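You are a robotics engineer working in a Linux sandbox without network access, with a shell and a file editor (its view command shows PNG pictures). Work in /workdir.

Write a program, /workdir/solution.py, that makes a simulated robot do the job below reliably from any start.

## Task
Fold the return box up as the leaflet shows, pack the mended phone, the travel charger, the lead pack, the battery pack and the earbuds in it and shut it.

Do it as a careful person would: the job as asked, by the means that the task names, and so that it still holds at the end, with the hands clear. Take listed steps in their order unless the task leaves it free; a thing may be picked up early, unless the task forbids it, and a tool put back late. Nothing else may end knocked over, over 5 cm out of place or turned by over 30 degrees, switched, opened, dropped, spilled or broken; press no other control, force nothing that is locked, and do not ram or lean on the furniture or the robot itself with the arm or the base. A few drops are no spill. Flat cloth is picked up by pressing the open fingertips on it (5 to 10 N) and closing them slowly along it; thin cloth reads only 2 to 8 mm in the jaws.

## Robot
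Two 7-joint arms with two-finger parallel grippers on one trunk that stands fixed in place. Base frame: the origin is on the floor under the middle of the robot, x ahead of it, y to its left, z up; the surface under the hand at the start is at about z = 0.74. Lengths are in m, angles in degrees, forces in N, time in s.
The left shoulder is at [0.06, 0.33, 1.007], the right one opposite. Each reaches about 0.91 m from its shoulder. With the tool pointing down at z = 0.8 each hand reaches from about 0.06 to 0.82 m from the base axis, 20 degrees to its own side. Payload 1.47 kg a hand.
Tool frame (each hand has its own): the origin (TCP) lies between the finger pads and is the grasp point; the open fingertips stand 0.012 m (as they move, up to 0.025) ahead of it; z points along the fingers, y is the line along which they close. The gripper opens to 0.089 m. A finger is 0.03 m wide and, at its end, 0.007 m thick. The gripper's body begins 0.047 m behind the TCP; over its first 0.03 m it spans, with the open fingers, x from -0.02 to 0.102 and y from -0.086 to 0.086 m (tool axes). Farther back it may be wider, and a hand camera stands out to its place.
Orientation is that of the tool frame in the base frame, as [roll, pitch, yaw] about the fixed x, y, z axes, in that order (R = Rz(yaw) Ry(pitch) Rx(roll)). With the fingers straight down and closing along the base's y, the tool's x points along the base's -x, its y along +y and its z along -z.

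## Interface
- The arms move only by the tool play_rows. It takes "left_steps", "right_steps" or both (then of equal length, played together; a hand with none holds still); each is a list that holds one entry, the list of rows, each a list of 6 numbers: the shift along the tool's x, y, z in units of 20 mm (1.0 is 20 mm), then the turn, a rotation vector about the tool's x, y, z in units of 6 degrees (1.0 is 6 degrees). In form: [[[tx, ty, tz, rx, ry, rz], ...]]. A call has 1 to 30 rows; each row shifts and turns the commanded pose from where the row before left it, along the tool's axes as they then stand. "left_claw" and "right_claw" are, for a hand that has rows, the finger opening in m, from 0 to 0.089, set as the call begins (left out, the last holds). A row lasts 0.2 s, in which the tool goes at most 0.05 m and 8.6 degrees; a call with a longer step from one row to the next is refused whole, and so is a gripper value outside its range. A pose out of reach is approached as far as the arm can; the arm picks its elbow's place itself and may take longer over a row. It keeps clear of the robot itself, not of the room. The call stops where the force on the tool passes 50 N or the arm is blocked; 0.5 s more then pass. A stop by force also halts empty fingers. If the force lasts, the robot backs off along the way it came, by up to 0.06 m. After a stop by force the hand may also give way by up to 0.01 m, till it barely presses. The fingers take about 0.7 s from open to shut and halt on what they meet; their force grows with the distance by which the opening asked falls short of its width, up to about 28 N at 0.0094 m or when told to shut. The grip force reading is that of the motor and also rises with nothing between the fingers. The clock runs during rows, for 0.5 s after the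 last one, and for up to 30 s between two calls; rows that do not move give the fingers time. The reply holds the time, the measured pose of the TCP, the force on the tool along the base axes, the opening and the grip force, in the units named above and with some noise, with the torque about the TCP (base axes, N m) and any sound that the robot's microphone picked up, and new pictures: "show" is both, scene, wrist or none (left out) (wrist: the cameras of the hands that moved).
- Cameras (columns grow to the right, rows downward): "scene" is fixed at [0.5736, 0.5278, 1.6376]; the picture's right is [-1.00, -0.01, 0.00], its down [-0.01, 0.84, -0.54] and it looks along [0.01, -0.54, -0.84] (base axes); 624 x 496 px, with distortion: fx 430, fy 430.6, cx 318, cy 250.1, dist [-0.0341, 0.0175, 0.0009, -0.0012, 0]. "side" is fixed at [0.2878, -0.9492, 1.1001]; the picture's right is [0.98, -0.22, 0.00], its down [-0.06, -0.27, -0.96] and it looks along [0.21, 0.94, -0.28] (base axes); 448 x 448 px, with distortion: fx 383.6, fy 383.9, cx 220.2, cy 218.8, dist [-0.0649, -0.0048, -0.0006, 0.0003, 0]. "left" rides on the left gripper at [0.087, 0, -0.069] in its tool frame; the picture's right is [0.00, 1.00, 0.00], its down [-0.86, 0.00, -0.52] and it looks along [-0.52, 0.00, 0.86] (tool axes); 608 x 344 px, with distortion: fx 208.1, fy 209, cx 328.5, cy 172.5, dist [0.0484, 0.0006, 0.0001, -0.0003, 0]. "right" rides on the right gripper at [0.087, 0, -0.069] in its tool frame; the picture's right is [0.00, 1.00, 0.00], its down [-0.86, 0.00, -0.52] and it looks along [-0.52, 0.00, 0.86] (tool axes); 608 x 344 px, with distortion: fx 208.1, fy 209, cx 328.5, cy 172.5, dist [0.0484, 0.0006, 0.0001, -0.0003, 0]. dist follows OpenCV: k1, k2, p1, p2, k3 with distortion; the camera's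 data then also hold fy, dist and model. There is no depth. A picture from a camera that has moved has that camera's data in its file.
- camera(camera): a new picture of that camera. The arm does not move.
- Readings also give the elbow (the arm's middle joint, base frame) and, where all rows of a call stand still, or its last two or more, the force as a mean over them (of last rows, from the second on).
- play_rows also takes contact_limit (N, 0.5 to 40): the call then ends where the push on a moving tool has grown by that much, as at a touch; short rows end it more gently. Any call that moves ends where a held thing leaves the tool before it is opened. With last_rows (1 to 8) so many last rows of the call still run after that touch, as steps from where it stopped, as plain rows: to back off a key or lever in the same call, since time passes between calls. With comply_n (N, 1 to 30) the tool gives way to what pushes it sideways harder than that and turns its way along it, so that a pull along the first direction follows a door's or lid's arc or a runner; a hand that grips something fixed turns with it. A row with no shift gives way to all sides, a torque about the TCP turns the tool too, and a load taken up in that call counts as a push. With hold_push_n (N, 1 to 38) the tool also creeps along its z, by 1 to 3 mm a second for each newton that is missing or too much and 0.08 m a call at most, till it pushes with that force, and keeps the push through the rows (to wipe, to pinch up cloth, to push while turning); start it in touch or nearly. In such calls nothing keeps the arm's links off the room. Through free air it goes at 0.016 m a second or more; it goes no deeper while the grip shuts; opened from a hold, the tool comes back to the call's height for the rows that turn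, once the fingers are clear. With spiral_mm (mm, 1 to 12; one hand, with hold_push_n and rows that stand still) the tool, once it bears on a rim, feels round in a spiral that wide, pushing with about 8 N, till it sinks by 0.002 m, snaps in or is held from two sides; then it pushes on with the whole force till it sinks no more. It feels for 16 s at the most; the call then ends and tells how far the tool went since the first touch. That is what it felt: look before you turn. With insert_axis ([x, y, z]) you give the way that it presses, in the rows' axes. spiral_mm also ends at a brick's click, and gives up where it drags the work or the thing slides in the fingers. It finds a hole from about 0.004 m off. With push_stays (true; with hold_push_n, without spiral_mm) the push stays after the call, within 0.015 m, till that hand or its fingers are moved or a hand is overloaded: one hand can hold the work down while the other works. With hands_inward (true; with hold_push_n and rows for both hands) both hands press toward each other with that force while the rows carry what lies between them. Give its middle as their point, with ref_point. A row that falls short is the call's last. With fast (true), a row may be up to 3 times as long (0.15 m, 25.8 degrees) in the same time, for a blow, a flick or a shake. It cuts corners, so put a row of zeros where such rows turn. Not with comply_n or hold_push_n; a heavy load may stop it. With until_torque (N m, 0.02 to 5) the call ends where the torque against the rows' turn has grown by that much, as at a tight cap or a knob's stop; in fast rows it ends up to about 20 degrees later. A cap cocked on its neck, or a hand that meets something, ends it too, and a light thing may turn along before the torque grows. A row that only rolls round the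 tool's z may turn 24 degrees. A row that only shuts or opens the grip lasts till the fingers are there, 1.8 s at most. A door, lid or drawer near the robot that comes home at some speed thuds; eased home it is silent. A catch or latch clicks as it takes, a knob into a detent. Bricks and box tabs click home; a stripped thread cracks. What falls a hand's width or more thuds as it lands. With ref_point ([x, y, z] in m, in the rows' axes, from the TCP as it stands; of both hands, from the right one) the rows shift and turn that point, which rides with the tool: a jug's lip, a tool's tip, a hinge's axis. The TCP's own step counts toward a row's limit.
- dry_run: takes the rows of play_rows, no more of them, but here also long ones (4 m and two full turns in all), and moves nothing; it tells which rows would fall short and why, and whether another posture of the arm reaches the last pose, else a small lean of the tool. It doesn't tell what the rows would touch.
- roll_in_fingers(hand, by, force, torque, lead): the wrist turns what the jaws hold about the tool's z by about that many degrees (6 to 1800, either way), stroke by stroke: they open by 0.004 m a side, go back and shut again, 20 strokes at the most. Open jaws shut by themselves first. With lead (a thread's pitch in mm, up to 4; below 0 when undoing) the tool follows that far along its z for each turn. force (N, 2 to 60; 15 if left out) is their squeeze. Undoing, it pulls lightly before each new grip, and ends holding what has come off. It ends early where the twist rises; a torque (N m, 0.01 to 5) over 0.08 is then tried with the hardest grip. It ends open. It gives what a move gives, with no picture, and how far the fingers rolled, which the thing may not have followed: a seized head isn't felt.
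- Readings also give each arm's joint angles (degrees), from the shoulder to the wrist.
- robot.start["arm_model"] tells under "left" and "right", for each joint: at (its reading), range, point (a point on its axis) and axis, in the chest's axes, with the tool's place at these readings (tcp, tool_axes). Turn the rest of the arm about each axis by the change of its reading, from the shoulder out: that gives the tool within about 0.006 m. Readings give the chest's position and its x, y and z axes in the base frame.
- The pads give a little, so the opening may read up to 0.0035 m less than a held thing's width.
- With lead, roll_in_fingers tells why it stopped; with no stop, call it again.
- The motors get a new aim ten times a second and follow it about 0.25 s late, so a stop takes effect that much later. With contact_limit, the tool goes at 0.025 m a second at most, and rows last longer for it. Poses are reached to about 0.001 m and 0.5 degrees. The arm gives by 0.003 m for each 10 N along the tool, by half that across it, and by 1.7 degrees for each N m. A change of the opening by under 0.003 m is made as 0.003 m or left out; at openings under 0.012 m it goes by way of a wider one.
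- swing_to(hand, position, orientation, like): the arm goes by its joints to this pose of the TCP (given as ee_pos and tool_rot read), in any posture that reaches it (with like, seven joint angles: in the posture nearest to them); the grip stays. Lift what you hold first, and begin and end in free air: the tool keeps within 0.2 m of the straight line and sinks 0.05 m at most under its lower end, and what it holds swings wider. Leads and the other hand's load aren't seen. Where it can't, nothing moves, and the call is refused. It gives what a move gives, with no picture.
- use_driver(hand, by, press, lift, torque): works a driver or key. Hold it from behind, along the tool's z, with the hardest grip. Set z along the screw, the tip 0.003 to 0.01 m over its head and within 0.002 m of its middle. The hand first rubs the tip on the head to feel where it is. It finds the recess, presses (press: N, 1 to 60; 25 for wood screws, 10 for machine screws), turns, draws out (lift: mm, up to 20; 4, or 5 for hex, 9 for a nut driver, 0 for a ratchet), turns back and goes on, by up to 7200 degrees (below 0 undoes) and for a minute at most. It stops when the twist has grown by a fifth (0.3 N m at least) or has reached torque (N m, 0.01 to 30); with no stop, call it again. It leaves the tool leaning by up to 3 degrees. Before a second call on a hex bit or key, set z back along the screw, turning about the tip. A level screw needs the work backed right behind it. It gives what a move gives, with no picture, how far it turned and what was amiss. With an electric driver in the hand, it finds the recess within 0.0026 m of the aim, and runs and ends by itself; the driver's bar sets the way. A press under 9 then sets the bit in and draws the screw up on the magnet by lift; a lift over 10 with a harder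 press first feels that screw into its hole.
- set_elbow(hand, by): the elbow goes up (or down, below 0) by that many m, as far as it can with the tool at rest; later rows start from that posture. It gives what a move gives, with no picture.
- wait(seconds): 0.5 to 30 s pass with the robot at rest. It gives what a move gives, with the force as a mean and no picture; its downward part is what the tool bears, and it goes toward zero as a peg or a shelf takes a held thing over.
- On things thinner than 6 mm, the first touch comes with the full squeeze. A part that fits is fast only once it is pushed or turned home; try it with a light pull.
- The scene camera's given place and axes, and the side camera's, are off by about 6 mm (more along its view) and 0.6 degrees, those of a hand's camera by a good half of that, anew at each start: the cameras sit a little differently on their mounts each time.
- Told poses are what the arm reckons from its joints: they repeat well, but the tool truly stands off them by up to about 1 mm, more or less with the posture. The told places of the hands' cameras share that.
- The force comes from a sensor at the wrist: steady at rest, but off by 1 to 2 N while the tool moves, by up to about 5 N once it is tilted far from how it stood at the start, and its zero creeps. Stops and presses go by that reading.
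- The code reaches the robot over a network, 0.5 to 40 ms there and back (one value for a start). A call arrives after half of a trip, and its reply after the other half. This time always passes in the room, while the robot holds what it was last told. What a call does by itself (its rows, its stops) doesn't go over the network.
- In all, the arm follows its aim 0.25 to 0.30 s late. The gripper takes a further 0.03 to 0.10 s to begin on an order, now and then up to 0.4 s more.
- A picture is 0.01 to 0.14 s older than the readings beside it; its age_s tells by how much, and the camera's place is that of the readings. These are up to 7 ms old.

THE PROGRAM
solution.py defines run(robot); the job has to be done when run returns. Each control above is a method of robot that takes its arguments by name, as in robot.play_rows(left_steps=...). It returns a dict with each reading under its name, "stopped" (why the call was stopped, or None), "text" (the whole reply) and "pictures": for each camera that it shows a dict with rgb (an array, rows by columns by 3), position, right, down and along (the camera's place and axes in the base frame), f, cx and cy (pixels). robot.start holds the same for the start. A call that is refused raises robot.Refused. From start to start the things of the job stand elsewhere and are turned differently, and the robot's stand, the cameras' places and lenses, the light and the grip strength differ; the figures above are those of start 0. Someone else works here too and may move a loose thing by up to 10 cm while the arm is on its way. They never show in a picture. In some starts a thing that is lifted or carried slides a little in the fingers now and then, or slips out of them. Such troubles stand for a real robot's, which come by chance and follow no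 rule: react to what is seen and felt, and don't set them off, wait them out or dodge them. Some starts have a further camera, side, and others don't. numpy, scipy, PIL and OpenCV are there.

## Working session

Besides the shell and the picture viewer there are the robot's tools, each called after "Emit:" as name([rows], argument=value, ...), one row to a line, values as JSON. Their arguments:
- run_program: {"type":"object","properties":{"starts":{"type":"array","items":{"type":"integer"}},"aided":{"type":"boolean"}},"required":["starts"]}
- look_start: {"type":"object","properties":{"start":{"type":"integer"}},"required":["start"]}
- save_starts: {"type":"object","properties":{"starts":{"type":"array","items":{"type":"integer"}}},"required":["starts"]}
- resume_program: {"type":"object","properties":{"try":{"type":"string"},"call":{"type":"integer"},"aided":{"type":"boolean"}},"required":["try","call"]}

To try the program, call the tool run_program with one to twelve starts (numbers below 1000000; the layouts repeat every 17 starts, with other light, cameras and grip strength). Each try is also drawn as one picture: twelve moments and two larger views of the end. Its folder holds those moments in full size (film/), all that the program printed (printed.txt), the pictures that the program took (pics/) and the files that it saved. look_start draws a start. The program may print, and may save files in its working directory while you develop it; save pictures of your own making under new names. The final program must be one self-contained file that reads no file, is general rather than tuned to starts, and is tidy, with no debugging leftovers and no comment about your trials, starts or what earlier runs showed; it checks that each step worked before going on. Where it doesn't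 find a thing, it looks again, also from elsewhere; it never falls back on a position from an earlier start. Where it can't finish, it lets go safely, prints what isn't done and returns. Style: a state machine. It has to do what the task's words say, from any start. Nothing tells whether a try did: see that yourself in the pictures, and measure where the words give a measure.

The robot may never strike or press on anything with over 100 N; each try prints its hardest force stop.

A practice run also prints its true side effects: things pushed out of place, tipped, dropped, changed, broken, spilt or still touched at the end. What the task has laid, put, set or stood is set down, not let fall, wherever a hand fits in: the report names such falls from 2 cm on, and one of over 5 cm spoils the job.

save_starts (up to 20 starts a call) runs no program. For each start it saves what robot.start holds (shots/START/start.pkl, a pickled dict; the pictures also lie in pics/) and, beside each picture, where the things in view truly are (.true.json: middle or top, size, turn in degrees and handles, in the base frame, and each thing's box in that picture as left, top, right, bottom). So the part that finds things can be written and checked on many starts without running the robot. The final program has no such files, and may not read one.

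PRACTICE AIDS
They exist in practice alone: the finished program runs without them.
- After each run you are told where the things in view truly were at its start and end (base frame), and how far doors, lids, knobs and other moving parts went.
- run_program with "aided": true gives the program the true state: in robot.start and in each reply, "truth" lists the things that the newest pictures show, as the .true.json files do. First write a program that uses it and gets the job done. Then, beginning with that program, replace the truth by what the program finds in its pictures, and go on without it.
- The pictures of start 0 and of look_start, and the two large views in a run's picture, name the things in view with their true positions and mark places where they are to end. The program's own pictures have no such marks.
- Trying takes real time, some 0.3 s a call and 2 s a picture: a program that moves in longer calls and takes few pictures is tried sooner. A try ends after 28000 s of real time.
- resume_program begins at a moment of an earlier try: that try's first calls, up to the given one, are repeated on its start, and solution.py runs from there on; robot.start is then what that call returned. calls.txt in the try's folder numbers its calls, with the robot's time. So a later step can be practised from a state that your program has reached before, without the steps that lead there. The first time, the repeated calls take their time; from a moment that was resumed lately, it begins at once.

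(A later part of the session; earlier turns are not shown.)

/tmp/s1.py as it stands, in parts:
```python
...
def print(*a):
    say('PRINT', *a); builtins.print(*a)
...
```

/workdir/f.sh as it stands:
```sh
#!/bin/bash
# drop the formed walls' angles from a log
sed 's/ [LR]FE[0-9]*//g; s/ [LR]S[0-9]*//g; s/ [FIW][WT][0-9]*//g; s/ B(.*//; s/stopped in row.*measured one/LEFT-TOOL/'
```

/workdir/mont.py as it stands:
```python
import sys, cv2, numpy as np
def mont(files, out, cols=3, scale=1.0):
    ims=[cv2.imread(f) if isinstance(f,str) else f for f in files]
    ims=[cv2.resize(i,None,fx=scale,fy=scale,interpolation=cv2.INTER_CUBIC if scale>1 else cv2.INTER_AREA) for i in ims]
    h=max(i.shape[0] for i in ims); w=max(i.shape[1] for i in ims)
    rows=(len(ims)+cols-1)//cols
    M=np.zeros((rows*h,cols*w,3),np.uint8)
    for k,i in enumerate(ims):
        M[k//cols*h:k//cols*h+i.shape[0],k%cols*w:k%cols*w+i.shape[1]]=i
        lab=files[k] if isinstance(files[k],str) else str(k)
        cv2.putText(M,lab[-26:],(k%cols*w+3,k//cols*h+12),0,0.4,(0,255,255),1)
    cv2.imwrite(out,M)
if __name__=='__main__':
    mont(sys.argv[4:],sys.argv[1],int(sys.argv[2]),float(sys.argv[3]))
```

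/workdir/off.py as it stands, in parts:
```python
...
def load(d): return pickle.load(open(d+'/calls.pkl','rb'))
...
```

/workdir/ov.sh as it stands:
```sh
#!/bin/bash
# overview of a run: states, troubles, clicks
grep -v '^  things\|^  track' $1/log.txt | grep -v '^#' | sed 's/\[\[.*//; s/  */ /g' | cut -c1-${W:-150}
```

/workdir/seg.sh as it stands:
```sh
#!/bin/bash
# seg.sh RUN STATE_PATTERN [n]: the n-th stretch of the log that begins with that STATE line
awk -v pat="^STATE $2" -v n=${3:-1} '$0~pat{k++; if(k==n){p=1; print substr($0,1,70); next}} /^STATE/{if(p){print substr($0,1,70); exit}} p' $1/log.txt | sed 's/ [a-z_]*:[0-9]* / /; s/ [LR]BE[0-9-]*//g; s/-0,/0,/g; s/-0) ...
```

Emit:
run_program(starts=[119,120,121,123,124,125], aided=true)

```text
start 119: the program ran to its end; ended at 628 s after 328 calls; force stops 0; side effects: none; picture: runs/065_start119/film.png
truly, at the start (base frame, m): return box middle [0.567, 0.0, 0.741], turned -59.0 degrees; mended phone middle [0.384, 0.333, 0.748], turned 27.0 degrees; return box inside top [0.569, 0.001, 0.743], turned -59.0 degrees; travel charger middle [0.543, 0.266, 0.751], turned -50.0 degrees; lead pack middle [0.384, -0.193, 0.75], turned -8.0 degrees; battery pack middle [0.475, -0.32, 0.748], turned 21.0 degrees; earbuds middle [0.554, -0.256, 0.751], turned -55.0 degrees; return box left side middle [0.497, 0.116, 0.741], turned to 0.0 degrees (shut 90.0, open 0.0); return box left front ear middle [0.423, 0.07, 0.741], turned to -0.0 degrees (shut 90.0, open 0.0); return box right front ear middle [0.563, -0.16, 0.741], turned to -0.0 degrees (shut 90.0, open 0.0); return box leaflet middle [0.737, -0.355, 0.873], turned -90.0 degrees; return box left back ear middle [0.57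, 0.16, 0.741], turned to 0.0 degrees (shut 90.0, open 0.0); return box inner wall middle [0.449, -0.072, 0.741], turned to -0.0 degrees (shut 90.0, open 0.0); return box right side middle [0.638, -0.115, 0.741], turned to 0.0 degrees (shut 90.0, open 0.0); return box wall top middle [0.472, -0.058, 0.741], turned to -0.0 degrees (shut 90.0, open 0.0); return box left lid wing middle [0.646, 0.194, 0.741], turned to 0.0 degrees (shut 90.0, open 0.0)
truly, at the end (base frame, m): return box middle [0.453, 0.064, 0.741], turned -77.0 degrees; mended phone middle [0.482, 0.07, 0.751], turned 12.0 degrees; return box inside top [0.454, 0.064, 0.743], turned -77.0 degrees; travel charger middle [0.425, 0.091, 0.754], turned -77.0 degrees; lead pack middle [0.473, -0.014, 0.753], turned -167.0 degrees; battery pack middle [0.437, 0.141, 0.751], turned 13.0 degrees; earbuds middle [0.439, 0.03, 0.754], turned -76.0 degrees; return box left lid wing middle [0.433, 0.169, 0.771], turned to 90.0 degrees (shut 90.0, open 0.0); return box left side middle [0.428, 0.173, 0.765], turned to 89.2 degrees (shut 90.0, open 0.0); return box left back ear middle [0.491, 0.16, 0.765], turned to 89.4 degrees (shut 90.0, open 0.0); return box left front ear middle [0.377, 0.131, 0.765], turned to 89.6 degrees (shut 90.0, open 0.0); shallow cell frame middle [0.403, 0.475, 0.746], turned -90.0 degrees; power bank lid middle [0.49, 0.475, 0.751], turned -90.0 degrees; return box lid middle [0.46, 0.065, 0.788], turned to 92.8 degrees (shut 90.0, open 0.0); return box wall top middle [0.396, 0.051, 0.789], turned to 90.2 degrees (shut 90.0, open 0.0); power bank sleeve middle [0.58, 0.475, 0.781], turned -90.0 degrees
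truly, parts that move: return box left side turns from 90 (shut) to 0 (open) degrees: 0 at the start, 0 to 152.1 on the way, 89.2 at the end; return box left front ear turns from 90 (shut) to 0 (open) degrees: -0 at the start, -50.4 to 153.5 on the way, 89.6 at the end; return box right front ear turns from 90 (shut) to 0 (open) degrees: -0 at the start, -49.9 to 149.7 on the way, 89.6 at the end; return box left back ear turns from 90 (shut) to 0 (open) degrees: 0 at the start, -50.3 to 143.6 on the way, 89.4 at the end; return box inner wall turns from 90 (shut) to 0 (open) degrees: -0 at the start, -0 to 109.4 on the way, 88.9 at the end; return box right side turns from 90 (shut) to 0 (open) degrees: 0 at the start, 0 to 152 on the way, 89.2 at the end; return box wall top turns from 90 (shut) to 0 (open) degrees: -0 at the start, -0.1 to 97.9 on the way, 90.2 at the end; return box left lid wing turns from 90 (shut) to 0 (open) degrees: 0 at the start, 0 to 157 on the way, 90 at the end

start 120: the program ran to its end; ended at 674 s after 349 calls; force stops 0; side effects: none; picture: runs/065_start120/film.png
truly, at the start (base frame, m): return box middle [0.47, -0.106, 0.741], turned -88.0 degrees; mended phone middle [0.393, 0.131, 0.748], turned 157.0 degrees; return box inside top [0.472, -0.106, 0.743], turned -88.0 degrees; travel charger middle [0.648, 0.107, 0.751], turned -15.0 degrees; lead pack middle [0.411, -0.424, 0.75], turned -148.0 degrees; battery pack middle [0.552, -0.388, 0.748], turned 17.0 degrees; earbuds middle [0.472, -0.337, 0.751], turned 130.0 degrees; return box leaflet middle [0.704, -0.502, 0.873], turned -89.0 degrees; return box left side middle [0.466, 0.029, 0.741], turned to 0.0 degrees (shut 90.0, open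 0.0); return box left back ear middle [0.551, 0.031, 0.741], turned to 0.0 degrees (shut 90.0, open 0.0); return box right side middle [0.474, -0.241, 0.741], turned to 0.0 degrees (shut 90.0, open 0.0); return box left front ear middle [0.379, 0.026, 0.741], turned to -0.0 degrees (shut 90.0, open 0.0); return box right front ear middle [0.387, -0.244, 0.741], turned to -0.0 degrees (shut 90.0, open 0.0); return box left lid wing middle [0.634, 0.023, 0.741], turned to 0.0 degrees (shut 90.0, open 0.0); return box back wall middle [0.555, -0.104, 0.741], turned to -0.0 degrees (shut 90.0, open 0.0); return box right back ear middle [0.559, -0.239, 0.741], turned to 0.0 degrees (shut 90.0, open 0.0)
truly, at the end (base frame, m): return box middle [0.392, -0.061, 0.741], turned -78.0 degrees; mended phone middle [0.421, -0.057, 0.751], turned 12.0 degrees; return box inside top [0.393, -0.061, 0.743], turned -78.0 degrees; travel charger middle [0.364, -0.036, 0.754], turned -77.0 degrees; lead pack middle [0.412, -0.139, 0.753], turned -168.0 degrees; battery pack middle [0.377, 0.017, 0.751], turned 12.0 degrees; earbuds middle [0.377, -0.096, 0.754], turned -78.0 degrees; shallow cell frame middle [0.403, 0.325, 0.746], turned -90.0 degrees; power bank lid middle [0.49, 0.325, 0.751], turned -90.0 degrees; return box right lid wing middle [0.419, -0.164, 0.771], turned to 91.7 degrees (shut 90.0, open 0.0); return box right side middle [0.416, -0.171, 0.765], turned to 89.3 degrees (shut 90.0, open 0.0); return box right front ear middle [0.352, -0.154, 0.765], turned to 89.6 degrees (shut 90.0, open 0.0); power bank sleeve middle [0.58, 0.325, 0.781], turned -90.0 degrees; return box right back ear middle [0.467, -0.132, 0.765], turned to 89.4 degrees (shut 90.0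, open 0.0); blue contact plate middle [0.4, 0.475, 0.752], turned -90.0 degrees; red contact plate middle [0.488, 0.475, 0.756], turned -90.0 degrees
truly, parts that move: return box left side turns from 90 (shut) to 0 (open) degrees: 0 at the start, 0 to 155 on the way, 89.3 at the end; return box left back ear turns from 90 (shut) to 0 (open) degrees: 0 at the start, -60.1 to 143.4 on the way, 89.4 at the end; return box right side turns from 90 (shut) to 0 (open) degrees: 0 at the start, 0 to 151.6 on the way, 89.3 at the end; return box left front ear turns from 90 (shut) to 0 (open) degrees: -0 at the start, -60.2 to 149.5 on the way, 89.6 at the end; return box right front ear turns from 90 (shut) to 0 (open) degrees: -0 at the start, -48.4 to 151.9 on the way, 89.6 at the end; return box left lid wing turns from 90 (shut) to 0 (open) degrees: 0 at the start, 0 to 161 on the way, 90.3 at the end; return box back wall turns from 90 (shut) to 0 (open) degrees: -0 at the start, -0.2 to 90.5 on the way, 87.3 at the end; return box right back ear turns from 90 (shut) to 0 (open) degrees: 0 at the start, -48.4 to 144.2 on the way, 89.4 at the end

start 121: the program ran to its end; ended at 695 s after 371 calls; force stops 0; side effects: none; picture: runs/065_start121/film.png
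truly, at the start (base frame, m): return box middle [0.544, -0.044, 0.741], turned -68.0 degrees; mended phone middle [0.603, 0.241, 0.748], turned 157.0 degrees; return box inside top [0.545, -0.043, 0.743], turned -68.0 degrees; travel charger middle [0.502, 0.198, 0.751], turned 107.0 degrees; lead pack middle [0.441, -0.316, 0.75], turned -10.0 degrees; battery pack middle [0.563, -0.303, 0.748], turned -67.0 degrees; earbuds middle [0.633, -0.231, 0.751], turned -83.0 degrees; return box right front ear middle [0.513, -0.201, 0.741], turned to -0.0 degrees (shut 90.0, open 0.0); return box right side middle [0.594, -0.169, 0.741], turned to 0.0 degrees (shut 90.0, open 0.0); return box leaflet middle [0.778, -0.451, 0.873], turned -88.0 degrees; return box right back ear middle [0.673, -0.137, 0.741], turned to 0.0 degrees (shut 90.0, open 0.0); return box left front ear middle [0.412, 0.049, 0.741], turned to -0.0 degrees (shut 90.0, open 0.0); return box left side middle [0.493, 0.082, 0.741], turned to 0.0 degrees (shut 90.0, open 0.0); return box front wall middle [0.465, -0.075, 0.741], turned to -0.0 degrees (shut 90.0, open 0.0); return box right lid wing middle [0.746, -0.096, 0.741], turned to 0.0 degrees (shut 90.0, open 0.0); return box wall top middle [0.44, -0.085, 0.741], turned to -0.0 degrees (shut 90.0, open 0.0)
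truly, at the end (base frame, m): return box middle [0.446, 0.04, 0.741], turned -74.0 degrees; mended phone middle [0.474, 0.05, 0.751], turned 17.0 degrees; return box inside top [0.447, 0.041, 0.743], turned -74.0 degrees; travel charger middle [0.416, 0.066, 0.754], turned -74.0 degrees; lead pack middle [0.471, -0.035, 0.753], turned -163.0 degrees; battery pack middle [0.426, 0.118, 0.751], turned -164.0 degrees; earbuds middle [0.432, 0.006, 0.754], turned -74.0 degrees; shallow cell frame middle [0.453, 0.375, 0.746], turned -90.0 degrees; return box left lid wing middle [0.42, 0.144, 0.771], turned to 89.8 degrees (shut 90.0, open 0.0); return box left side middle [0.415, 0.148, 0.765], turned to 89.2 degrees (shut 90.0, open 0.0); power bank lid middle [0.54, 0.375, 0.751], turned -90.0 degrees; return box left back ear middle [0.478, 0.139, 0.765], turned to 89.4 degrees (shut 90.0, open 0.0); return box left front ear middle [0.367, 0.103, 0.765], turned to 89.6 degrees (shut 90.0, open 0.0); power bank sleeve middle [0.63, 0.375, 0.781], turned -90.0 degrees; blue contact plate middle [0.45, 0.525, 0.752], turned -90.0 degrees; return box lid middle [0.453, 0.042, 0.788], turned to 92.8 degrees (shut 90.0, open 0.0)
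truly, parts that move: return box right front ear turns from 90 (shut) to 0 (open) degrees: -0 at the start, -41.4 to 148.5 on the way, 89.6 at the end; return box right side turns from 90 (shut) to 0 (open) degrees: 0 at the start, 0 to 149.8 on the way, 89.2 at the end; return box right back ear turns from 90 (shut) to 0 (open) degrees: 0 at the start, -41.4 to 140.2 on the way, 89.4 at the end; return box left front ear turns from 90 (shut) to 0 (open) degrees: -0 at the start, -60.5 to 149.2 on the way, 89.6 at the end; return box left side turns from 90 (shut) to 0 (open) degrees: 0 at the start, 0 to 155.1 on the way, 89.2 at the end; return box front wall turns from 90 (shut) to 0 (open) degrees: -0 at the start, -0.5 to 90.6 on the way, 89.4 at the end; return box right lid wing turns from 90 (shut) to 0 (open) degrees: 0 at the start, 0 to 158.6 on the way, 94.1 at the end; return box wall top turns from 90 (shut) to 0 (open) degrees: -0 at the start, -0.3 to 98.3 on the way, 89.4 at the end

start 123: the program ran to its end; ended at 699 s after 373 calls; force stops 0; side effects: none; picture: runs/065_start123/film.png
truly, at the start (base frame, m): return box middle [0.527, -0.004, 0.741], turned -100.0 degrees; mended phone middle [0.358, 0.249, 0.748], turned -172.0 degrees; return box inside top [0.529, -0.004, 0.743], turned -100.0 degrees; travel charger middle [0.483, 0.274, 0.751], turned 145.0 degrees; lead pack middle [0.342, -0.242, 0.75], turned 78.0 degrees; battery pack middle [0.353, -0.144, 0.748], turned -74.0 degrees; earbuds middle [0.473, -0.319, 0.751], turned 159.0 degrees; return box leaflet middle [0.687, -0.405, 0.873], turned -90.0 degrees; return box left front ear middle [0.465, 0.144, 0.741], turned to -0.0 degrees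 (shut 90.0, open 0.0); return box left side middle [0.551, 0.129, 0.741], turned to 0.0 degrees (shut 90.0, open 0.0); return box right back ear middle [0.587, -0.152, 0.741], turned to 0.0 degrees (shut 90.0, open 0.0); return box inner wall middle [0.391, 0.021, 0.741], turned to -0.0 degrees (shut 90.0, open 0.0); return box wall top middle [0.417, 0.016, 0.741], turned to -0.0 degrees (shut 90.0, open 0.0); return box front wall middle [0.444, 0.011, 0.741], turned to -0.0 degrees (shut 90.0, open 0.0); return box right lid wing middle [0.671, -0.156, 0.741], turned to 0.0 degrees (shut 90.0, open 0.0); return box right side middle [0.503, -0.137, 0.741], turned to 0.0 degrees (shut 90.0, open 0.0)
truly, at the end (base frame, m): return box middle [0.417, 0.041, 0.741], turned -82.0 degrees; mended phone middle [0.448, 0.047, 0.751], turned -172.0 degrees; return box inside top [0.419, 0.041, 0.743], turned -82.0 degrees; travel charger middle [0.391, 0.069, 0.754], turned 99.0 degrees; lead pack middle [0.433, -0.038, 0.753], turned 8.0 degrees; battery pack middle [0.408, 0.119, 0.751], turned -172.0 degrees; earbuds middle [0.398, 0.008, 0.754], turned 98.0 degrees; return box left lid wing middle [0.406, 0.147, 0.771], turned to 90.0 degrees (shut 90.0, open 0.0); return box left side middle [0.401, 0.151, 0.765], turned to 89.2 degrees (shut 90.0, open 0.0); power bank lid middle [0.44, 0.425, 0.751], turned -90.0 degrees; power bank sleeve middle [0.53, 0.425, 0.781], turned -90.0 degrees; shallow cell frame middle [0.353, 0.425, 0.746], turned -90.0 degrees; return box left back ear middle [0.463, 0.133, 0.765], turned to 89.4 degrees (shut 90.0, open 0.0); return box left front ear middle [0.347, 0.114, 0.765], turned to 89.6 degrees (shut 90.0, open 0.0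); return box right side middle [0.433, -0.07, 0.765], turned to 89.2 degrees (shut 90.0, open 0.0); return box right lid wing middle [0.436, -0.063, 0.771], turned to 95.1 degrees (shut 90.0, open 0.0)
truly, parts that move: return box left front ear turns from 90 (shut) to 0 (open) degrees: -0 at the start, -56.1 to 149.8 on the way, 89.6 at the end; return box left side turns from 90 (shut) to 0 (open) degrees: 0 at the start, 0 to 153.8 on the way, 89.2 at the end; return box right back ear turns from 90 (shut) to 0 (open) degrees: 0 at the start, -55.8 to 139 on the way, 89.4 at the end; return box inner wall turns from 90 (shut) to 0 (open) degrees: -0 at the start, -0.1 to 109.8 on the way, 92.1 at the end; return box wall top turns from 90 (shut) to 0 (open) degrees: -0 at the start, -0 to 98.5 on the way, 87.9 at the end; return box front wall turns from 90 (shut) to 0 (open) degrees: -0 at the start, -0.1 to 90.6 on the way, 89.4 at the end; return box right lid wing turns from 90 (shut) to 0 (open) degrees: 0 at the start, 0 to 159.4 on the way, 95.1 at the end; return box right side turns from 90 (shut) to 0 (open) degrees: 0 at the start, 0 to 153.7 on the way, 89.2 at the end
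PACK (packing): the load left the fingers

start 124: the program ran to its end; ended at 709 s after 371 calls; force stops 0; side effects: none; picture: runs/065_start124/film.png
truly, at the start (base frame, m): return box middle [0.533, 0.039, 0.741], turned -98.0 degrees; mended phone middle [0.56, 0.284, 0.748], turned -178.0 degrees; return box inside top [0.534, 0.038, 0.743], turned -98.0 degrees; travel charger middle [0.813, 0.24, 0.751], turned 29.0 degrees; lead pack middle [0.488, -0.175, 0.75], turned -106.0 degrees; battery pack middle [0.517, -0.275, 0.748], turned 12.0 degrees; earbuds middle [0.615, -0.278, 0.751], turned -72.0 degrees; return box left front ear middle [0.465, 0.185, 0.741], turned to -0.0 degrees (shut 90.0, open 0.0); return box left side middle [0.552, 0.172, 0.741], turned to 0.0 degrees (shut 90.0, open 0.0); return box front wall middle [0.448, 0.051, 0.741], turned to -0.0 degrees (shut 90.0, open 0.0); return box wall top middle [0.422, 0.054, 0.741], turned to -0.0 degrees (shut 90.0, open 0.0); return box inner wall middle [0.395, 0.058, 0.741], turned to -0.0 degrees (shut 90.0, open 0.0); return box left back ear middle [0.635, 0.16, 0.741], turned to 0.0 degrees (shut 90.0, open 0.0); return box leaflet middle [0.827, -0.355, 0.873], turned -91.0 degrees; return box right back ear middle [0.598, -0.107, 0.741], turned to 0.0 degrees (shut 90.0, open 0.0); return box right side middle [0.514, -0.095, 0.741], turned to 0.0 degrees (shut 90.0, open 0.0)
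truly, at the end (base frame, m): return box middle [0.484, 0.178, 0.741], turned -70.0 degrees; mended phone middle [0.513, 0.187, 0.751], turned -159.0 degrees; return box inside top [0.486, 0.179, 0.743], turned -70.0 degrees; travel charger middle [0.451, 0.201, 0.754], turned -69.0 degrees; lead pack middle [0.515, 0.103, 0.753], turned -159.0 degrees; battery pack middle [0.458, 0.251, 0.751], turned -159.0 degrees; earbuds middle [0.475, 0.142, 0.754], turned -70.0 degrees; return box left lid wing middle [0.451, 0.28, 0.771], turned to 90.2 degrees (shut 90.0, open 0.0); return box left side middle [0.445, 0.283, 0.765], turned to 89.2 degrees (shut 90.0, open 0.0); return box left front ear middle [0.401, 0.235, 0.765], turned to 89.6 degrees (shut 90.0, open 0.0); return box wall top middle [0.429, 0.158, 0.789], turned to 86.1 degrees (shut 90.0, open 0.0); return box left back ear middle [0.509, 0.279, 0.765], turned to 89.4 degrees (shut 90.0, open 0.0); return box lid middle [0.491, 0.181, 0.789], turned to 92.6 degrees (shut 90.0, open 0.0); return box lid flap middle [0.437, 0.161, 0.77], turned to 87.0 degrees (shut 90.0, open 0.0); return box inner wall middle [0.433, 0.159, 0.766], turned to 93.0 degrees (shut 90.0, open 0.0); return box front wall middle [0.426, 0.157, 0.765], turned to 89.4 degrees (shut 90.0, open 0.0)
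truly, parts that move: return box left front ear turns from 90 (shut) to 0 (open) degrees: -0 at the start, -48.3 to 148.8 on the way, 89.6 at the end; return box left side turns from 90 (shut) to 0 (open) degrees: 0 at the start, 0 to 151.6 on the way, 89.2 at the end; return box front wall turns from 90 (shut) to 0 (open) degrees: -0 at the start, -0.1 to 91.2 on the way, 89.4 at the end; return box wall top turns from 90 (shut) to 0 (open) degrees: -0 at the start, -1.5 to 86.4 on the way, 86.1 at the end; return box inner wall turns from 90 (shut) to 0 (open) degrees: -0 at the start, -2.2 to 116.5 on the way, 93 at the end; return box left back ear turns from 90 (shut) to 0 (open) degrees: 0 at the start, -48.2 to 141.7 on the way, 89.4 at the end; return box right back ear turns from 90 (shut) to 0 (open) degrees: 0 at the start, -48 to 145.2 on the way, 89.4 at the end; return box right side turns from 90 (shut) to 0 (open) degrees: 0 at the start, 0 to 151.5 on the way, 89.2 at the end

start 125: the program ran to its end; ended at 760 s after 405 calls; force stops 1, the hardest at 56 N; side effects: none; picture: runs/065_start125/film.png
truly, at the start (base frame, m): return box middle [0.506, -0.004, 0.741], turned -81.0 degrees; mended phone middle [0.641, 0.231, 0.748], turned 93.0 degrees; return box inside top [0.508, -0.004, 0.743], turned -81.0 degrees; travel charger middle [0.473, 0.28, 0.751], turned -98.0 degrees; lead pack middle [0.447, -0.226, 0.75], turned 107.0 degrees; battery pack middle [0.618, -0.249, 0.748], turned -139.0 degrees; earbuds middle [0.469, -0.313, 0.751], turned -166.0 degrees; return box left back ear middle [0.567, 0.143, 0.741], turned to 0.0 degrees (shut 90.0, open 0.0); return box left lid wing middle [0.651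, 0.146, 0.741], turned to 0.0 degrees (shut 90.0, open 0.0); return box left side middle [0.484, 0.129, 0.741], turned to 0.0 degrees (shut 90.0, open 0.0); power bank sleeve middle [0.63, 0.425, 0.781], turned -90.0 degrees; power bank lid middle [0.54, 0.425, 0.751], turned -90.0 degrees; return box lid middle [0.669, 0.023, 0.741], turned to -0.0 degrees (shut 90.0, open 0.0); return box back wall middle [0.59, 0.01, 0.741], turned to -0.0 degrees (shut 90.0, open 0.0); return box left front ear middle [0.398, 0.115, 0.741], turned to -0.0 degrees (shut 90.0, open 0.0); return box lid flap middle [0.744, 0.035, 0.741], turned to 0.0 degrees (shut 90.0, open 0.0)
truly, at the end (base frame, m): return box middle [0.493, 0.031, 0.741], turned -73.0 degrees; mended phone middle [0.521, 0.039, 0.751], turned 17.0 degrees; return box inside top [0.494, 0.032, 0.743], turned -73.0 degrees; travel charger middle [0.461, 0.057, 0.754], turned -73.0 degrees; lead pack middle [0.518, -0.047, 0.753], turned 17.0 degrees; battery pack middle [0.469, 0.108, 0.751], turned -163.0 degrees; earbuds middle [0.477, -0.004, 0.754], turned 107.0 degrees; return box left lid wing middle [0.465, 0.135, 0.791], turned to 89.8 degrees (shut 90.0, open 0.0); shallow cell frame middle [0.453, 0.425, 0.746], turned -90.0 degrees; return box left side middle [0.46, 0.138, 0.765], turned to 89.8 degrees (shut 90.0, open 0.0); power bank lid middle [0.54, 0.425, 0.751], turned -90.0 degrees; return box left front ear middle [0.413, 0.093, 0.765], turned to 89.6 degrees (shut 90.0, open 0.0); return box left back ear middle [0.524, 0.13, 0.765], turned to 89.3 degrees (shut 90.0, open 0.0); return box right lid wing middle [0.527, -0.07, 0.791], turned to 92.3 degrees (shut 90.0, open 0.0); return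 box right front ear middle [0.461, -0.065, 0.765], turned to 89.6 degrees (shut 90.0, open 0.0); power bank sleeve middle [0.63, 0.425, 0.781], turned -90.0 degrees
truly, parts that move: return box left back ear turns from 90 (shut) to 0 (open) degrees: 0 at the start, -52.5 to 144.2 on the way, 89.3 at the end; return box left lid wing turns from 90 (shut) to 0 (open) degrees: 0 at the start, 0 to 158.8 on the way, 89.8 at the end; return box left side turns from 90 (shut) to 0 (open) degrees: 0 at the start, 0 to 152.8 on the way, 89.8 at the end; return box lid turns from 90 (shut) to 0 (open) degrees: -0 at the start, -0 to 76.4 on the way, 76 at the end; return box back wall turns from 90 (shut) to 0 (open) degrees: -0 at the start, -0.2 to 90.5 on the way, 85.3 at the end; return box left front ear turns from 90 (shut) to 0 (open) degrees: -0 at the start, -52.6 to 150 on the way, 89.6 at the end; return box lid flap turns from 90 (shut) to 0 (open) degrees: 0 at the start, 0 to 96.3 on the way, 90 at the end; return box right front ear turns from 90 (shut) to 0 (open) degrees: -0 at the start, -51.7 to 149.2 on the way, 89.6 at the end
SHUT (shutting the lid): the arm was held up: stopped in row 3 (right hand): the force on the tool passed its limit at 56 N (the readings are from after the stop); the commanded pose is now the measured one
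Not done: shutting the lid
```

```bash
cd /workdir; W=140 ./ov.sh runs/065_start125 | tail -22; W=230 ./seg.sh runs/065_start125 "SHUT" 1 | ./f.sh | tail -32
```

```text
 plan lead pack 5 right 68 84 [ 500.3 -400.8 106.3] [16. -0. -0.] [470.5 -56.3 16.1] [-74. -0. -0.]
 placed lead pack [ 2.5 -81.9 0. ] 1.9 0 tilt 0
 locate packing err [-0.5 -0. 0.1] {} 
STATE INSPECT packing call 305 559s [445.5 19.8 16.1] 
 stray lead pack 2 at [ 3. -82. 13.] tilt 0 e[0. 1. 3.] dyaw -2 tilt 0
STATE PACK packing call 305 559s [445.5 19.8 16.1] 
 plan battery pack 5 right 58 74 [ 618.1 -249.7 40.6] [131. -0. -0.] [425.5 96.3 16.1] [106. -0. -0.]
 placed battery pack [ 1. 79.8 -180. ] 1.3 0 tilt 0
 locate packing err [-0.4 0. 0.1] {} 
STATE INSPECT packing call 321 590s [445.6 19.9 16.1] 
 stray battery pack 2 at [ 1. 80. 11.] tilt 0 e[ 0. -1. 4.] dyaw 4 tilt 0
STATE SHUT shutting the lid call 321 590s [445.6 19.9 16.1] 
PRINT SHUT (shutting the lid): the arm was held up: stopped in row 3 (right hand): the force on the tool passed its limit at 56 N (the readi
 locate shutting the lid err [-6.4 -0.1 0.2] {'flap': (75, 90)} 
STATE SHUT shutting the lid call 341 624s [445.9 19.1 16.2] 
 locate shutting the lid err [1.1 1.9 0.3] {} 
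STATE SHUT shutting the lid call 362 668s [461.6 26.1 16.3] 
 locate shutting the lid err [0.7 0. 0.5] {'flap': (75, 90)} 
STATE SHUT shutting the lid call 382 711s [478.6 27.2 16.5] 
 locate shutting the lid err [ 0.2 0.6 -0.1] {} 
STATE DONE shutting the lid call 402 754s [493. 31.6 16.9] 
PRINT Not done: shutting the lid
STATE SHUT shutting the lid call 321 590s [445.6  19.9  16.1]   [[12, 
#322 597s L(220,21,175.1) F(0,0,0) R(-88,0,113.9) F(0,0,0) w70.0 | LLW90 LF42
#323 599s L(210,20,71.3) F(0,0,1) R(-76,0,33.5) F(-1,0,0) w70.0 | LLW90 LF43
#324 600s L(75,21,133.9) F(1,0,0) | LLW90 L7 BW88 LF39
#325 602s L(35,20,77.1) F(1,0,4) | LLW90 L58 BW90 LF39
#326 604s R(-100,1,77.4) F(0,0,0) w70.0 | LLW90 L59 BW90 LF39
#327 606s R(-66,0,54.0) F(-4,1,0) w70.0 | LLW90 L57 BW89 LF93
#328 607s L(37,21,77.0) F(4,1,10) R(-66,0,51.4) F(-5,1,-2) w70.0 | LLW90 L59 BW89 LF93
#329 608s L(36,20,75.8) F(5,1,14) R(-67,-1,50.5) F(-6,0,-3) w70.0 | LLW90 L61 BW88 LF93
#330 609s L(33,21,67.3) F(3,1,9) R(-68,-1,50.5) F(-4,0,-2) w70.0 | LLW90 L70 BW89 LF96
#331 610s R(-80,0,84.4) F(0,-1,0) w70.0 | LLW90 L71 BW90 LF95
#332 611s L(34,21,66.1) F(4,3,17) | LLW90 L74 BW88 LF93
#333 612s R(-53,4,83.5) F(-6,-1,8) w71.7 stops so far: 1, the hardest at 56 N stopped in row 3 (right hand): the force on the tool passed its limit at 56 N (the readings are from after the stop); the commanded pose is  | LLW90
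PRINT SHUT (shutting the lid): the arm was held LEFT-TOOL
#334 613s L(36,22,100.5) F(0,0,0) stops so far: 1, the hardest at 56 N LEFT-TOOL | LLW90 L76 BW85 LF90
#335 614s L(36,22,170.1) F(0,0,0) stops so far: 1, the hardest at 56 N | LLW90 L76 LF90 RLW93
#336 616s R(-50,3,85.5) F(0,0,0) w78.8 stops so far: 1, the hardest at 56 N | LLW90 L76 LF90 RLW93
#337 617s R(-51,3,176.7) F(0,0,0) w78.4 stops so far: 1, the hardest at 56 N | LLW90 L76 BW85 LF90
#338 618s L(36,21,169.7) F(0,0,0) R(-51,3,177.3) F(0,0,0) w78.8 stops so far: 1, the hardest at 56 N | LLW90 L76 BW85 LF90
#339 624s L(50,119,190.1) F(0,0,0) R(50,-120,190.6) F(0,0,0) stops so far: 1, the hardest at 56 N | LLW90 L76 LF90 RLW93
  locate shutting the lid err [-6.4 -0.1  0.2] {'flap': (75, 90)} 
  things {'mend': '6,0', 'trav': '8,0', 'earb': '7,0', 'lead': '6,0', 'batt': '6,0'}
STATE SHUT shutting the lid call 341 624s [445.9  19.1  16.2]   [[-6, 
```

View /workdir/runs/065_start125/film.png

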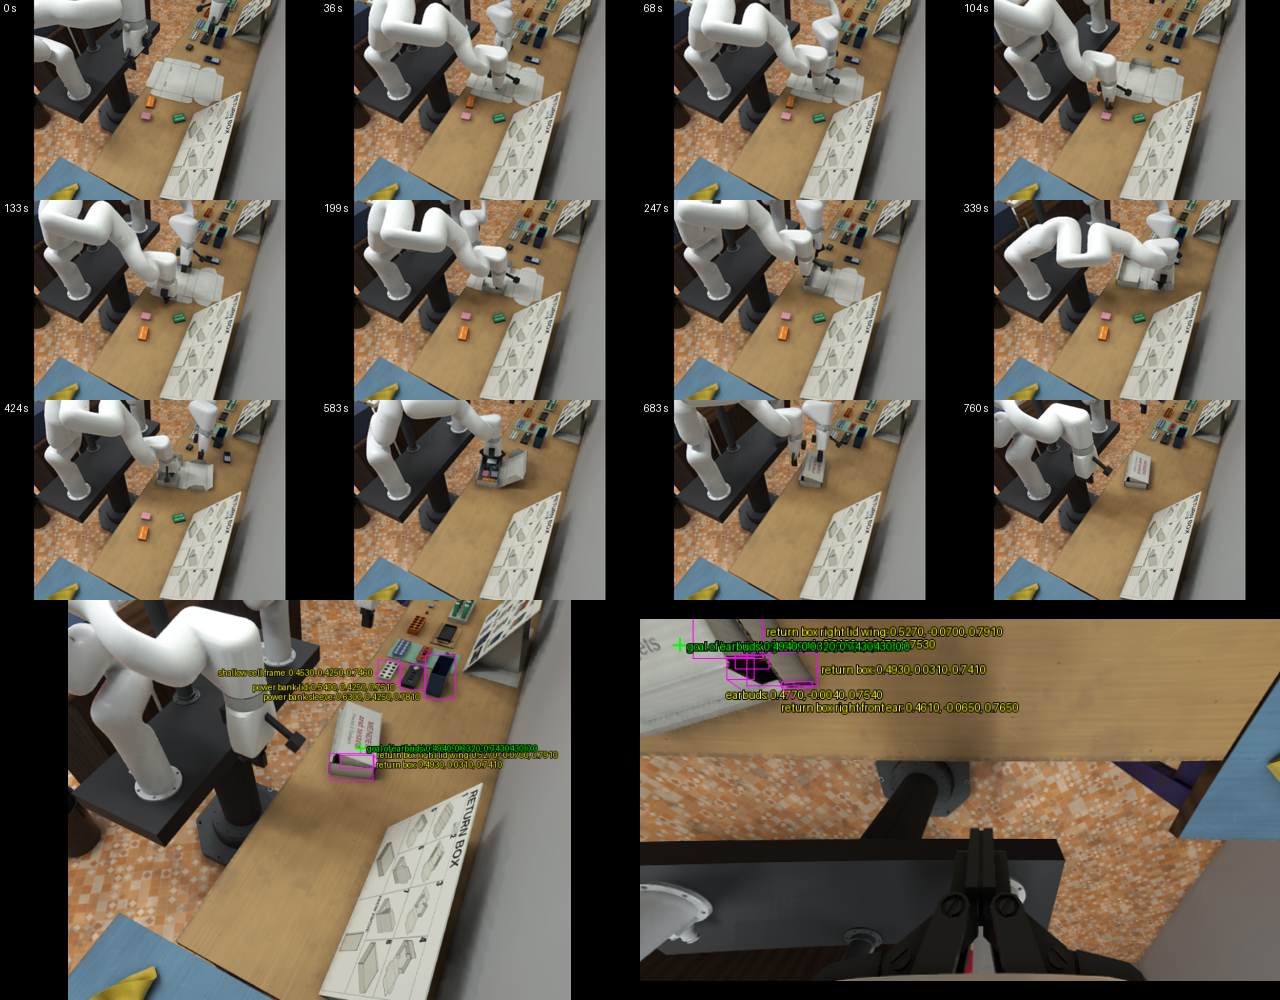

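```bash
cd /workdir && for r in 065_start124 065_start123 065_start119; do W=230 ./seg.sh runs/$r "SHUT" 1 | ./f.sh | sed -n 4,13p; echo; done; W=230 ./seg.sh runs/065_start125 "RAISE_LID" 1 | ./f.sh | cut -c1-150;  W=230 ./seg.sh runs/065_start125 "FOLD right wing" 1 | ./f.sh | tail -9 | cut -c1-150
```

```text
#353 673s L(74,20,133.5) F(1,1,0) | BW88 LLW90 L7 LF48
#354 675s L(35,20,76.4) F(1,0,4) | BW90 LLW90 L58 LF48
#355 676s R(-100,1,78.2) F(0,0,1) w70.5 | BW90 LLW90 L59 LF48
#356 679s R(-66,0,54.0) F(-4,-1,1) w69.9 | BW90 LLW90 L59 LF99
#357 680s L(35,20,74.8) F(3,1,8) R(-66,0,51.9) F(-4,-1,-1) w69.9 | BW90 LLW90 L60 LF99
#358 681s L(34,20,72.3) F(3,2,12) R(-66,0,50.8) F(-4,0,-3) w69.9 | BW89 LLW90 L64 LF99
#359 682s L(31,21,64.9) F(3,2,8) R(-67,0,51.8) F(-3,0,-1) w69.9 | BW90 LLW90 L73 LF98
#360 683s R(-79,0,85.1) F(0,0,0) w69.9 | BW90 LLW90 L74 LF98
#361 684s L(28,21,57.1) F(2,1,4) | BW90 LLW90 L83 LF96
#362 685s R(-52,1,56.3) F(1,0,2) w70.5 | BW89 LLW90 L88 LF91

#355 664s L(74,19,133.6) F(2,0,0) | BW88 LLW90 L7 LF54
#356 666s L(34,19,77.0) F(1,0,4) | BW90 LLW90 L58 LF54
#357 668s R(-100,0,79.0) F(0,0,-1) w69.8 | BW90 LLW90 L58 LF54
#358 670s R(-64,0,55.8) F(-3,0,0) w69.8 | BW90 LLW90 L59 LF99
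#359 671s L(34,19,75.0) F(4,0,8) R(-65,-1,53.3) F(-3,1,-2) w69.8 | BW89 LLW90 L61 LF98
#360 672s L(32,19,70.2) F(4,1,9) R(-66,-1,52.8) F(-3,1,-3) w69.8 | BW90 LLW90 L67 LF101
#361 673s L(30,19,64.0) F(4,-1,6) R(-66,0,54.1) F(-2,0,-1) w69.8 | BW89 LLW90 L74 LF98
#362 674s R(-80,0,85.5) F(0,0,0) w69.8 | BW90 LLW90 L75 LF98
#363 674s L(27,19,56.7) F(3,-1,3) | BW90 LLW90 L82 LF96
#364 676s R(-51,0,57.3) F(1,0,1) w70.6 | BW89 LLW90 L88 LF91

#310 592s L(74,21,134.4) F(2,0,1) | LLW90 BW88 L7 LF55
#311 594s L(34,21,77.5) F(0,-1,4) | LLW90 BW90 L58 LF55
#312 595s R(-100,-1,77.6) F(0,1,0) w70.1 | LLW90 BW90 L59 LF55
#313 598s R(-64,-1,55.7) F(-3,0,0) w70.1 | LLW90 BW90 L59 LF100
#314 599s L(34,21,75.6) F(3,0,8) R(-65,-1,52.7) F(-3,0,-2) w70.1 | LLW90 BW90 L61 LF100
#315 600s L(32,22,70.1) F(3,1,8) R(-64,-1,52.6) F(-4,0,-2) w70.1 | LLW90 BW90 L67 LF104
#316 600s L(30,21,64.5) F(2,-1,6) R(-66,-1,53.0) F(-4,0,-1) w70.1 | LLW90 BW90 L74 LF100
#317 602s R(-79,-1,85.2) F(0,0,0) w70.1 | LLW90 BW90 L74 LF98
#318 602s L(28,21,57.3) F(2,0,4) | LLW90 BW90 L82 LF96
#319 604s R(-52,0,56.7) F(0,0,1) w70.4 | LLW90 BW90 L87 LF92

STATE RAISE_LID raising the lid call 228 418s [445.3  20.7  15.9]   [[
#229 424s L(168,105,56.2) F(0,0,0) w30.1 R(20,-21,7.1) F(0,0,5) | LLW95
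#230 426s R(20,-21,6.7) F(-2,0,14) | LLW95
#231 427s L(167,105,6.9) F(0,0,0) w30.1 | LLW95
#232 429s L(169,107,7.0) F(1,2,0) w2.8 | LLW90
#233 434s L(68,107,107.3) F(2,2,-2) w2.8 | LLW90 BW83
#234 437s L(68,108,107.3) F(2,2,-1) w2.8 R(21,-21,6.7) F(-1,0,14) | LLW90 BW83
#235 439s L(138,107,76.6) F(1,5,1) w2.8 | LLW90 BW42
#236 441s L(138,107,76.7) F(0,0,0) w30.1 | LLW90 BW39
#237 443s L(99,130,169.2) F(0,0,0) w30.1 | LLW90 BW39
#238 445s L(100,130,169.2) F(0,0,0) w30.1 R(19,-23,155.2) F(0,0,0) | LLW90 LF42 RLW94
#239 448s L(49,120,190.3) F(0,0,0) R(50,-120,191.1) F(0,0,0) | LLW90 LF42 RLW94
  locate raising the lid err [-0.4  0.   0.1] {} 
  things {'trav': '2,1', 'earb': '2,0', 'batt': '1,0', 'lead': '2,1', 'mend': '0,0'}
STATE PACK packing call 241 448s [445.6  19.9  16.1]   [[7, -16, 22, 1
#184 337s R(180,-130,29.0) F(0,-3,2) | LLW95 RLW79
#185 339s R(180,-96,14.0) F(1,-1,3) | LLW95 RLW157
#186 350s L(175,59,2.9) F(-3,3,28) R(180,-96,13.6) F(1,-1,3) | LLW95 RLW158
#187 352s R(179,-141,74.0) F(0,0,0) | LLW95 RLW94
#188 354s L(170,60,147.7) F(0,0,0) R(180,-141,163.8) F(0,0,1) | LLW95 RLW94
#189 358s L(51,120,189.6) F(0,0,0) R(50,-120,190.5) F(0,0,0) | LLW95 RLW94
  locate right wing err [ 0.  -0.3  0.1] {} 
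  things {'mend': '2,0', 'trav': '2,1', 'earb': '2,2', 'batt': '1,0', 'lead': '2,1'}
STATE FOLD flap call 191 358s [446.1  20.7  16.1]   [[-6, -18, 35, 140
```

```bash
cd /workdir && cat off.py; python3 - <<'E'
from off import *
C=load('runs/065_start125')
for k in [319,321,322,323,324,325,326,327,328,329,330,331,332,333,334]:
    n,a,o,t=C[k]
    tr=o.get('truth'); 
    if isinstance(tr,dict): tr=tr.get('things',tr)
    print(k,n,{x['name'][11:]:x['now'] for x in (tr or []) if 'now' in x}, list((o.get('pictures') or {}).keys()))
E
ls runs/065_start125/film | head -30
```

```text
from core import *
import pickle, glob, time
from mont import mont
np.set_printoptions(precision=1,suppress=True,linewidth=200)
def load(d): return pickle.load(open(d+'/calls.pkl','rb'))
def tool(o,h): return frame(np.multiply(o[h+'_ee_pos'],1000)-740*UP,Rotation.from_euler('xyz',o[h+'_tool_rot'],degrees=True).as_matrix())
def pic(o,h):
    p=dict(o['pictures'][h]); p['rgb']=cv2.imdecode(p['rgb'],1); return p
def views_of(call,mounts):
    o=call[2]
    return [View(pic(o,h),tool(o,h),o[h+'_width']*1000,mounts[h]) for h in HANDS if h in o['pictures']]
def true_box(call):
    b=call[3]['return box']; return planar(b['centre'][0]*1000,b['centre'][1]*1000,(b['yaw']+180)%180-90)
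def true_folds(call):
    return {k[11:].replace('lid ','') if k!='return box lid' else 'lid':t['now'] for k,t in call[3].items() if 'now' in t}
def true_thing(call,n):
    t=call[3][n]; return frame((t['centre'][0]*1000,t['centre'][1]*1000,(t['centre'][2]-t['size'][2]/2)*1000-740),rotation((0,0,t['yaw'])))
def job_at(d,call):
    J=pickle.load(open(d+'/jobs.pkl','rb')); k=max(k for k in J if k<=call); j=pickle.loads(J[k][1])
    bn=Bench.__new__(Bench); bn.__dict__=j['bench']; j['bench']=bn; return j
def rgb_of(v): return np.clip(v.colour*np.array([150,115,75]),0,255).astype(np.uint8)[...,::-1].copy()
def draw(v,box,f,k=1.5,names=PANELS):
    im=cv2.resize(rgb_of(v),None,fx=k,fy=k,interpolation=cv2.INTER_CUBIC)
    idx,flat,px,nm=visible_outline(v,box,f,names); off,found=snap(v.white,px,nm,1.5)
    for p,ok in zip(px,found): cv2.circle(im,tuple(np.round(p*k+(k-1)/2).astype(int)),2,(0,200,0) if ok else (0,0,255),-1)
    return im
319 play_rows {'left lid wing': 89.9, 'right lid wing': 93.8, 'left back ear': 85.1, 'left side': 89.4, 'right back ear': 85.4, 'right side': 89.6, 'lid flap': 42.5, 'left front ear': 89.6, 'lid': 0.2} []
321 camera {'left lid wing': 89.9, 'right lid wing': 93.8, 'left back ear': 85.1, 'left side': 89.4, 'right back ear': 85.4, 'right side': 89.6, 'lid flap': 42.5, 'left front ear': 89.6, 'lid': 0.2} ['right']
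322 play_rows {'lid flap': 42.5, 'wall top': 90.7, 'front wall': 89.4, 'inner wall': 88.5, 'left front ear': 89.6, 'right front ear': 89.6, 'lid': 0.2, 'left lid wing': 89.9, 'right side': 89.6} []
323 play_rows {'wall top': 90.6, 'front wall': 89.4, 'lid flap': 42.7, 'inner wall': 88.5, 'lid': 0.4, 'right front ear': 89.6, 'left front ear': 89.6, 'left lid wing': 89.9, 'right side': 89.6} []
324 play_rows {'wall top': 90.6, 'front wall': 89.4, 'inner wall': 88.5, 'lid flap': 39.0, 'lid': 6.7, 'right front ear': 89.6, 'left front ear': 89.6, 'left lid wing': 89.9, 'back wall': 87.6} []
325 play_rows {'wall top': 90.5, 'front wall': 89.4, 'inner wall': 88.6, 'lid': 57.7, 'lid flap': 39.0, 'back wall': 90.5, 'left lid wing': 89.9, 'right front ear': 89.6, 'left front ear': 89.6} []
326 play_rows {'lid': 58.6, 'lid flap': 39.0, 'wall top': 90.5, 'front wall': 89.4, 'back wall': 90.5, 'inner wall': 88.6, 'left lid wing': 89.9, 'left back ear': 90.0, 'left side': 89.4} []
327 play_rows {'wall top': 90.5, 'lid flap': 92.9, 'lid': 57.4, 'front wall': 89.4, 'inner wall': 88.6, 'back wall': 89.0, 'left lid wing': 89.9, 'left back ear': 89.5, 'left front ear': 89.6} []
328 play_rows {'wall top': 90.5, 'lid flap': 93.2, 'lid': 59.0, 'front wall': 89.4, 'inner wall': 88.6, 'back wall': 88.7, 'left lid wing': 89.9, 'left front ear': 89.6, 'right front ear': 89.6} []
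329 play_rows {'wall top': 90.5, 'lid flap': 92.9, 'lid': 60.9, 'front wall': 89.4, 'inner wall': 88.6, 'back wall': 88.3, 'left lid wing': 89.9, 'left back ear': 89.5, 'right front ear': 89.6} []
330 play_rows {'lid flap': 96.3, 'wall top': 90.5, 'lid': 70.3, 'front wall': 89.4, 'inner wall': 88.6, 'back wall': 89.3, 'left back ear': 89.5, 'left lid wing': 89.9, 'right front ear': 89.6} []
331 play_rows {'lid': 71.1, 'lid flap': 95.4, 'wall top': 90.5, 'back wall': 89.6, 'front wall': 89.3, 'inner wall': 88.6, 'left back ear': 89.5, 'left lid wing': 89.9, 'left side': 89.4} []
332 play_rows {'lid': 73.5, 'lid flap': 92.8, 'wall top': 90.5, 'back wall': 87.5, 'front wall': 89.3, 'inner wall': 88.6, 'left back ear': 89.4, 'left lid wing': 89.9, 'left side': 89.4} []
333 play_rows {'lid flap': 89.9, 'lid': 76.2, 'wall top': 94.5, 'front wall': 89.4, 'inner wall': 84.6, 'back wall': 85.2, 'left back ear': 89.2, 'left lid wing': 89.9, 'left side': 89.6} []
334 play_rows {'lid flap': 90.0, 'wall top': 94.5, 'lid': 76.1, 'front wall': 89.4, 'inner wall': 84.6, 'left lid wing': 89.9, 'back wall': 85.3, 'left front ear': 89.6, 'left back ear': 89.2} []
00_0s.png
01_36s.png
02_68s.png
03_104s.png
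04_133s.png
05_199s.png
06_247s.png
07_339s.png
08_424s.png
09_583s.png
10_683s.png
11_760s.png
```

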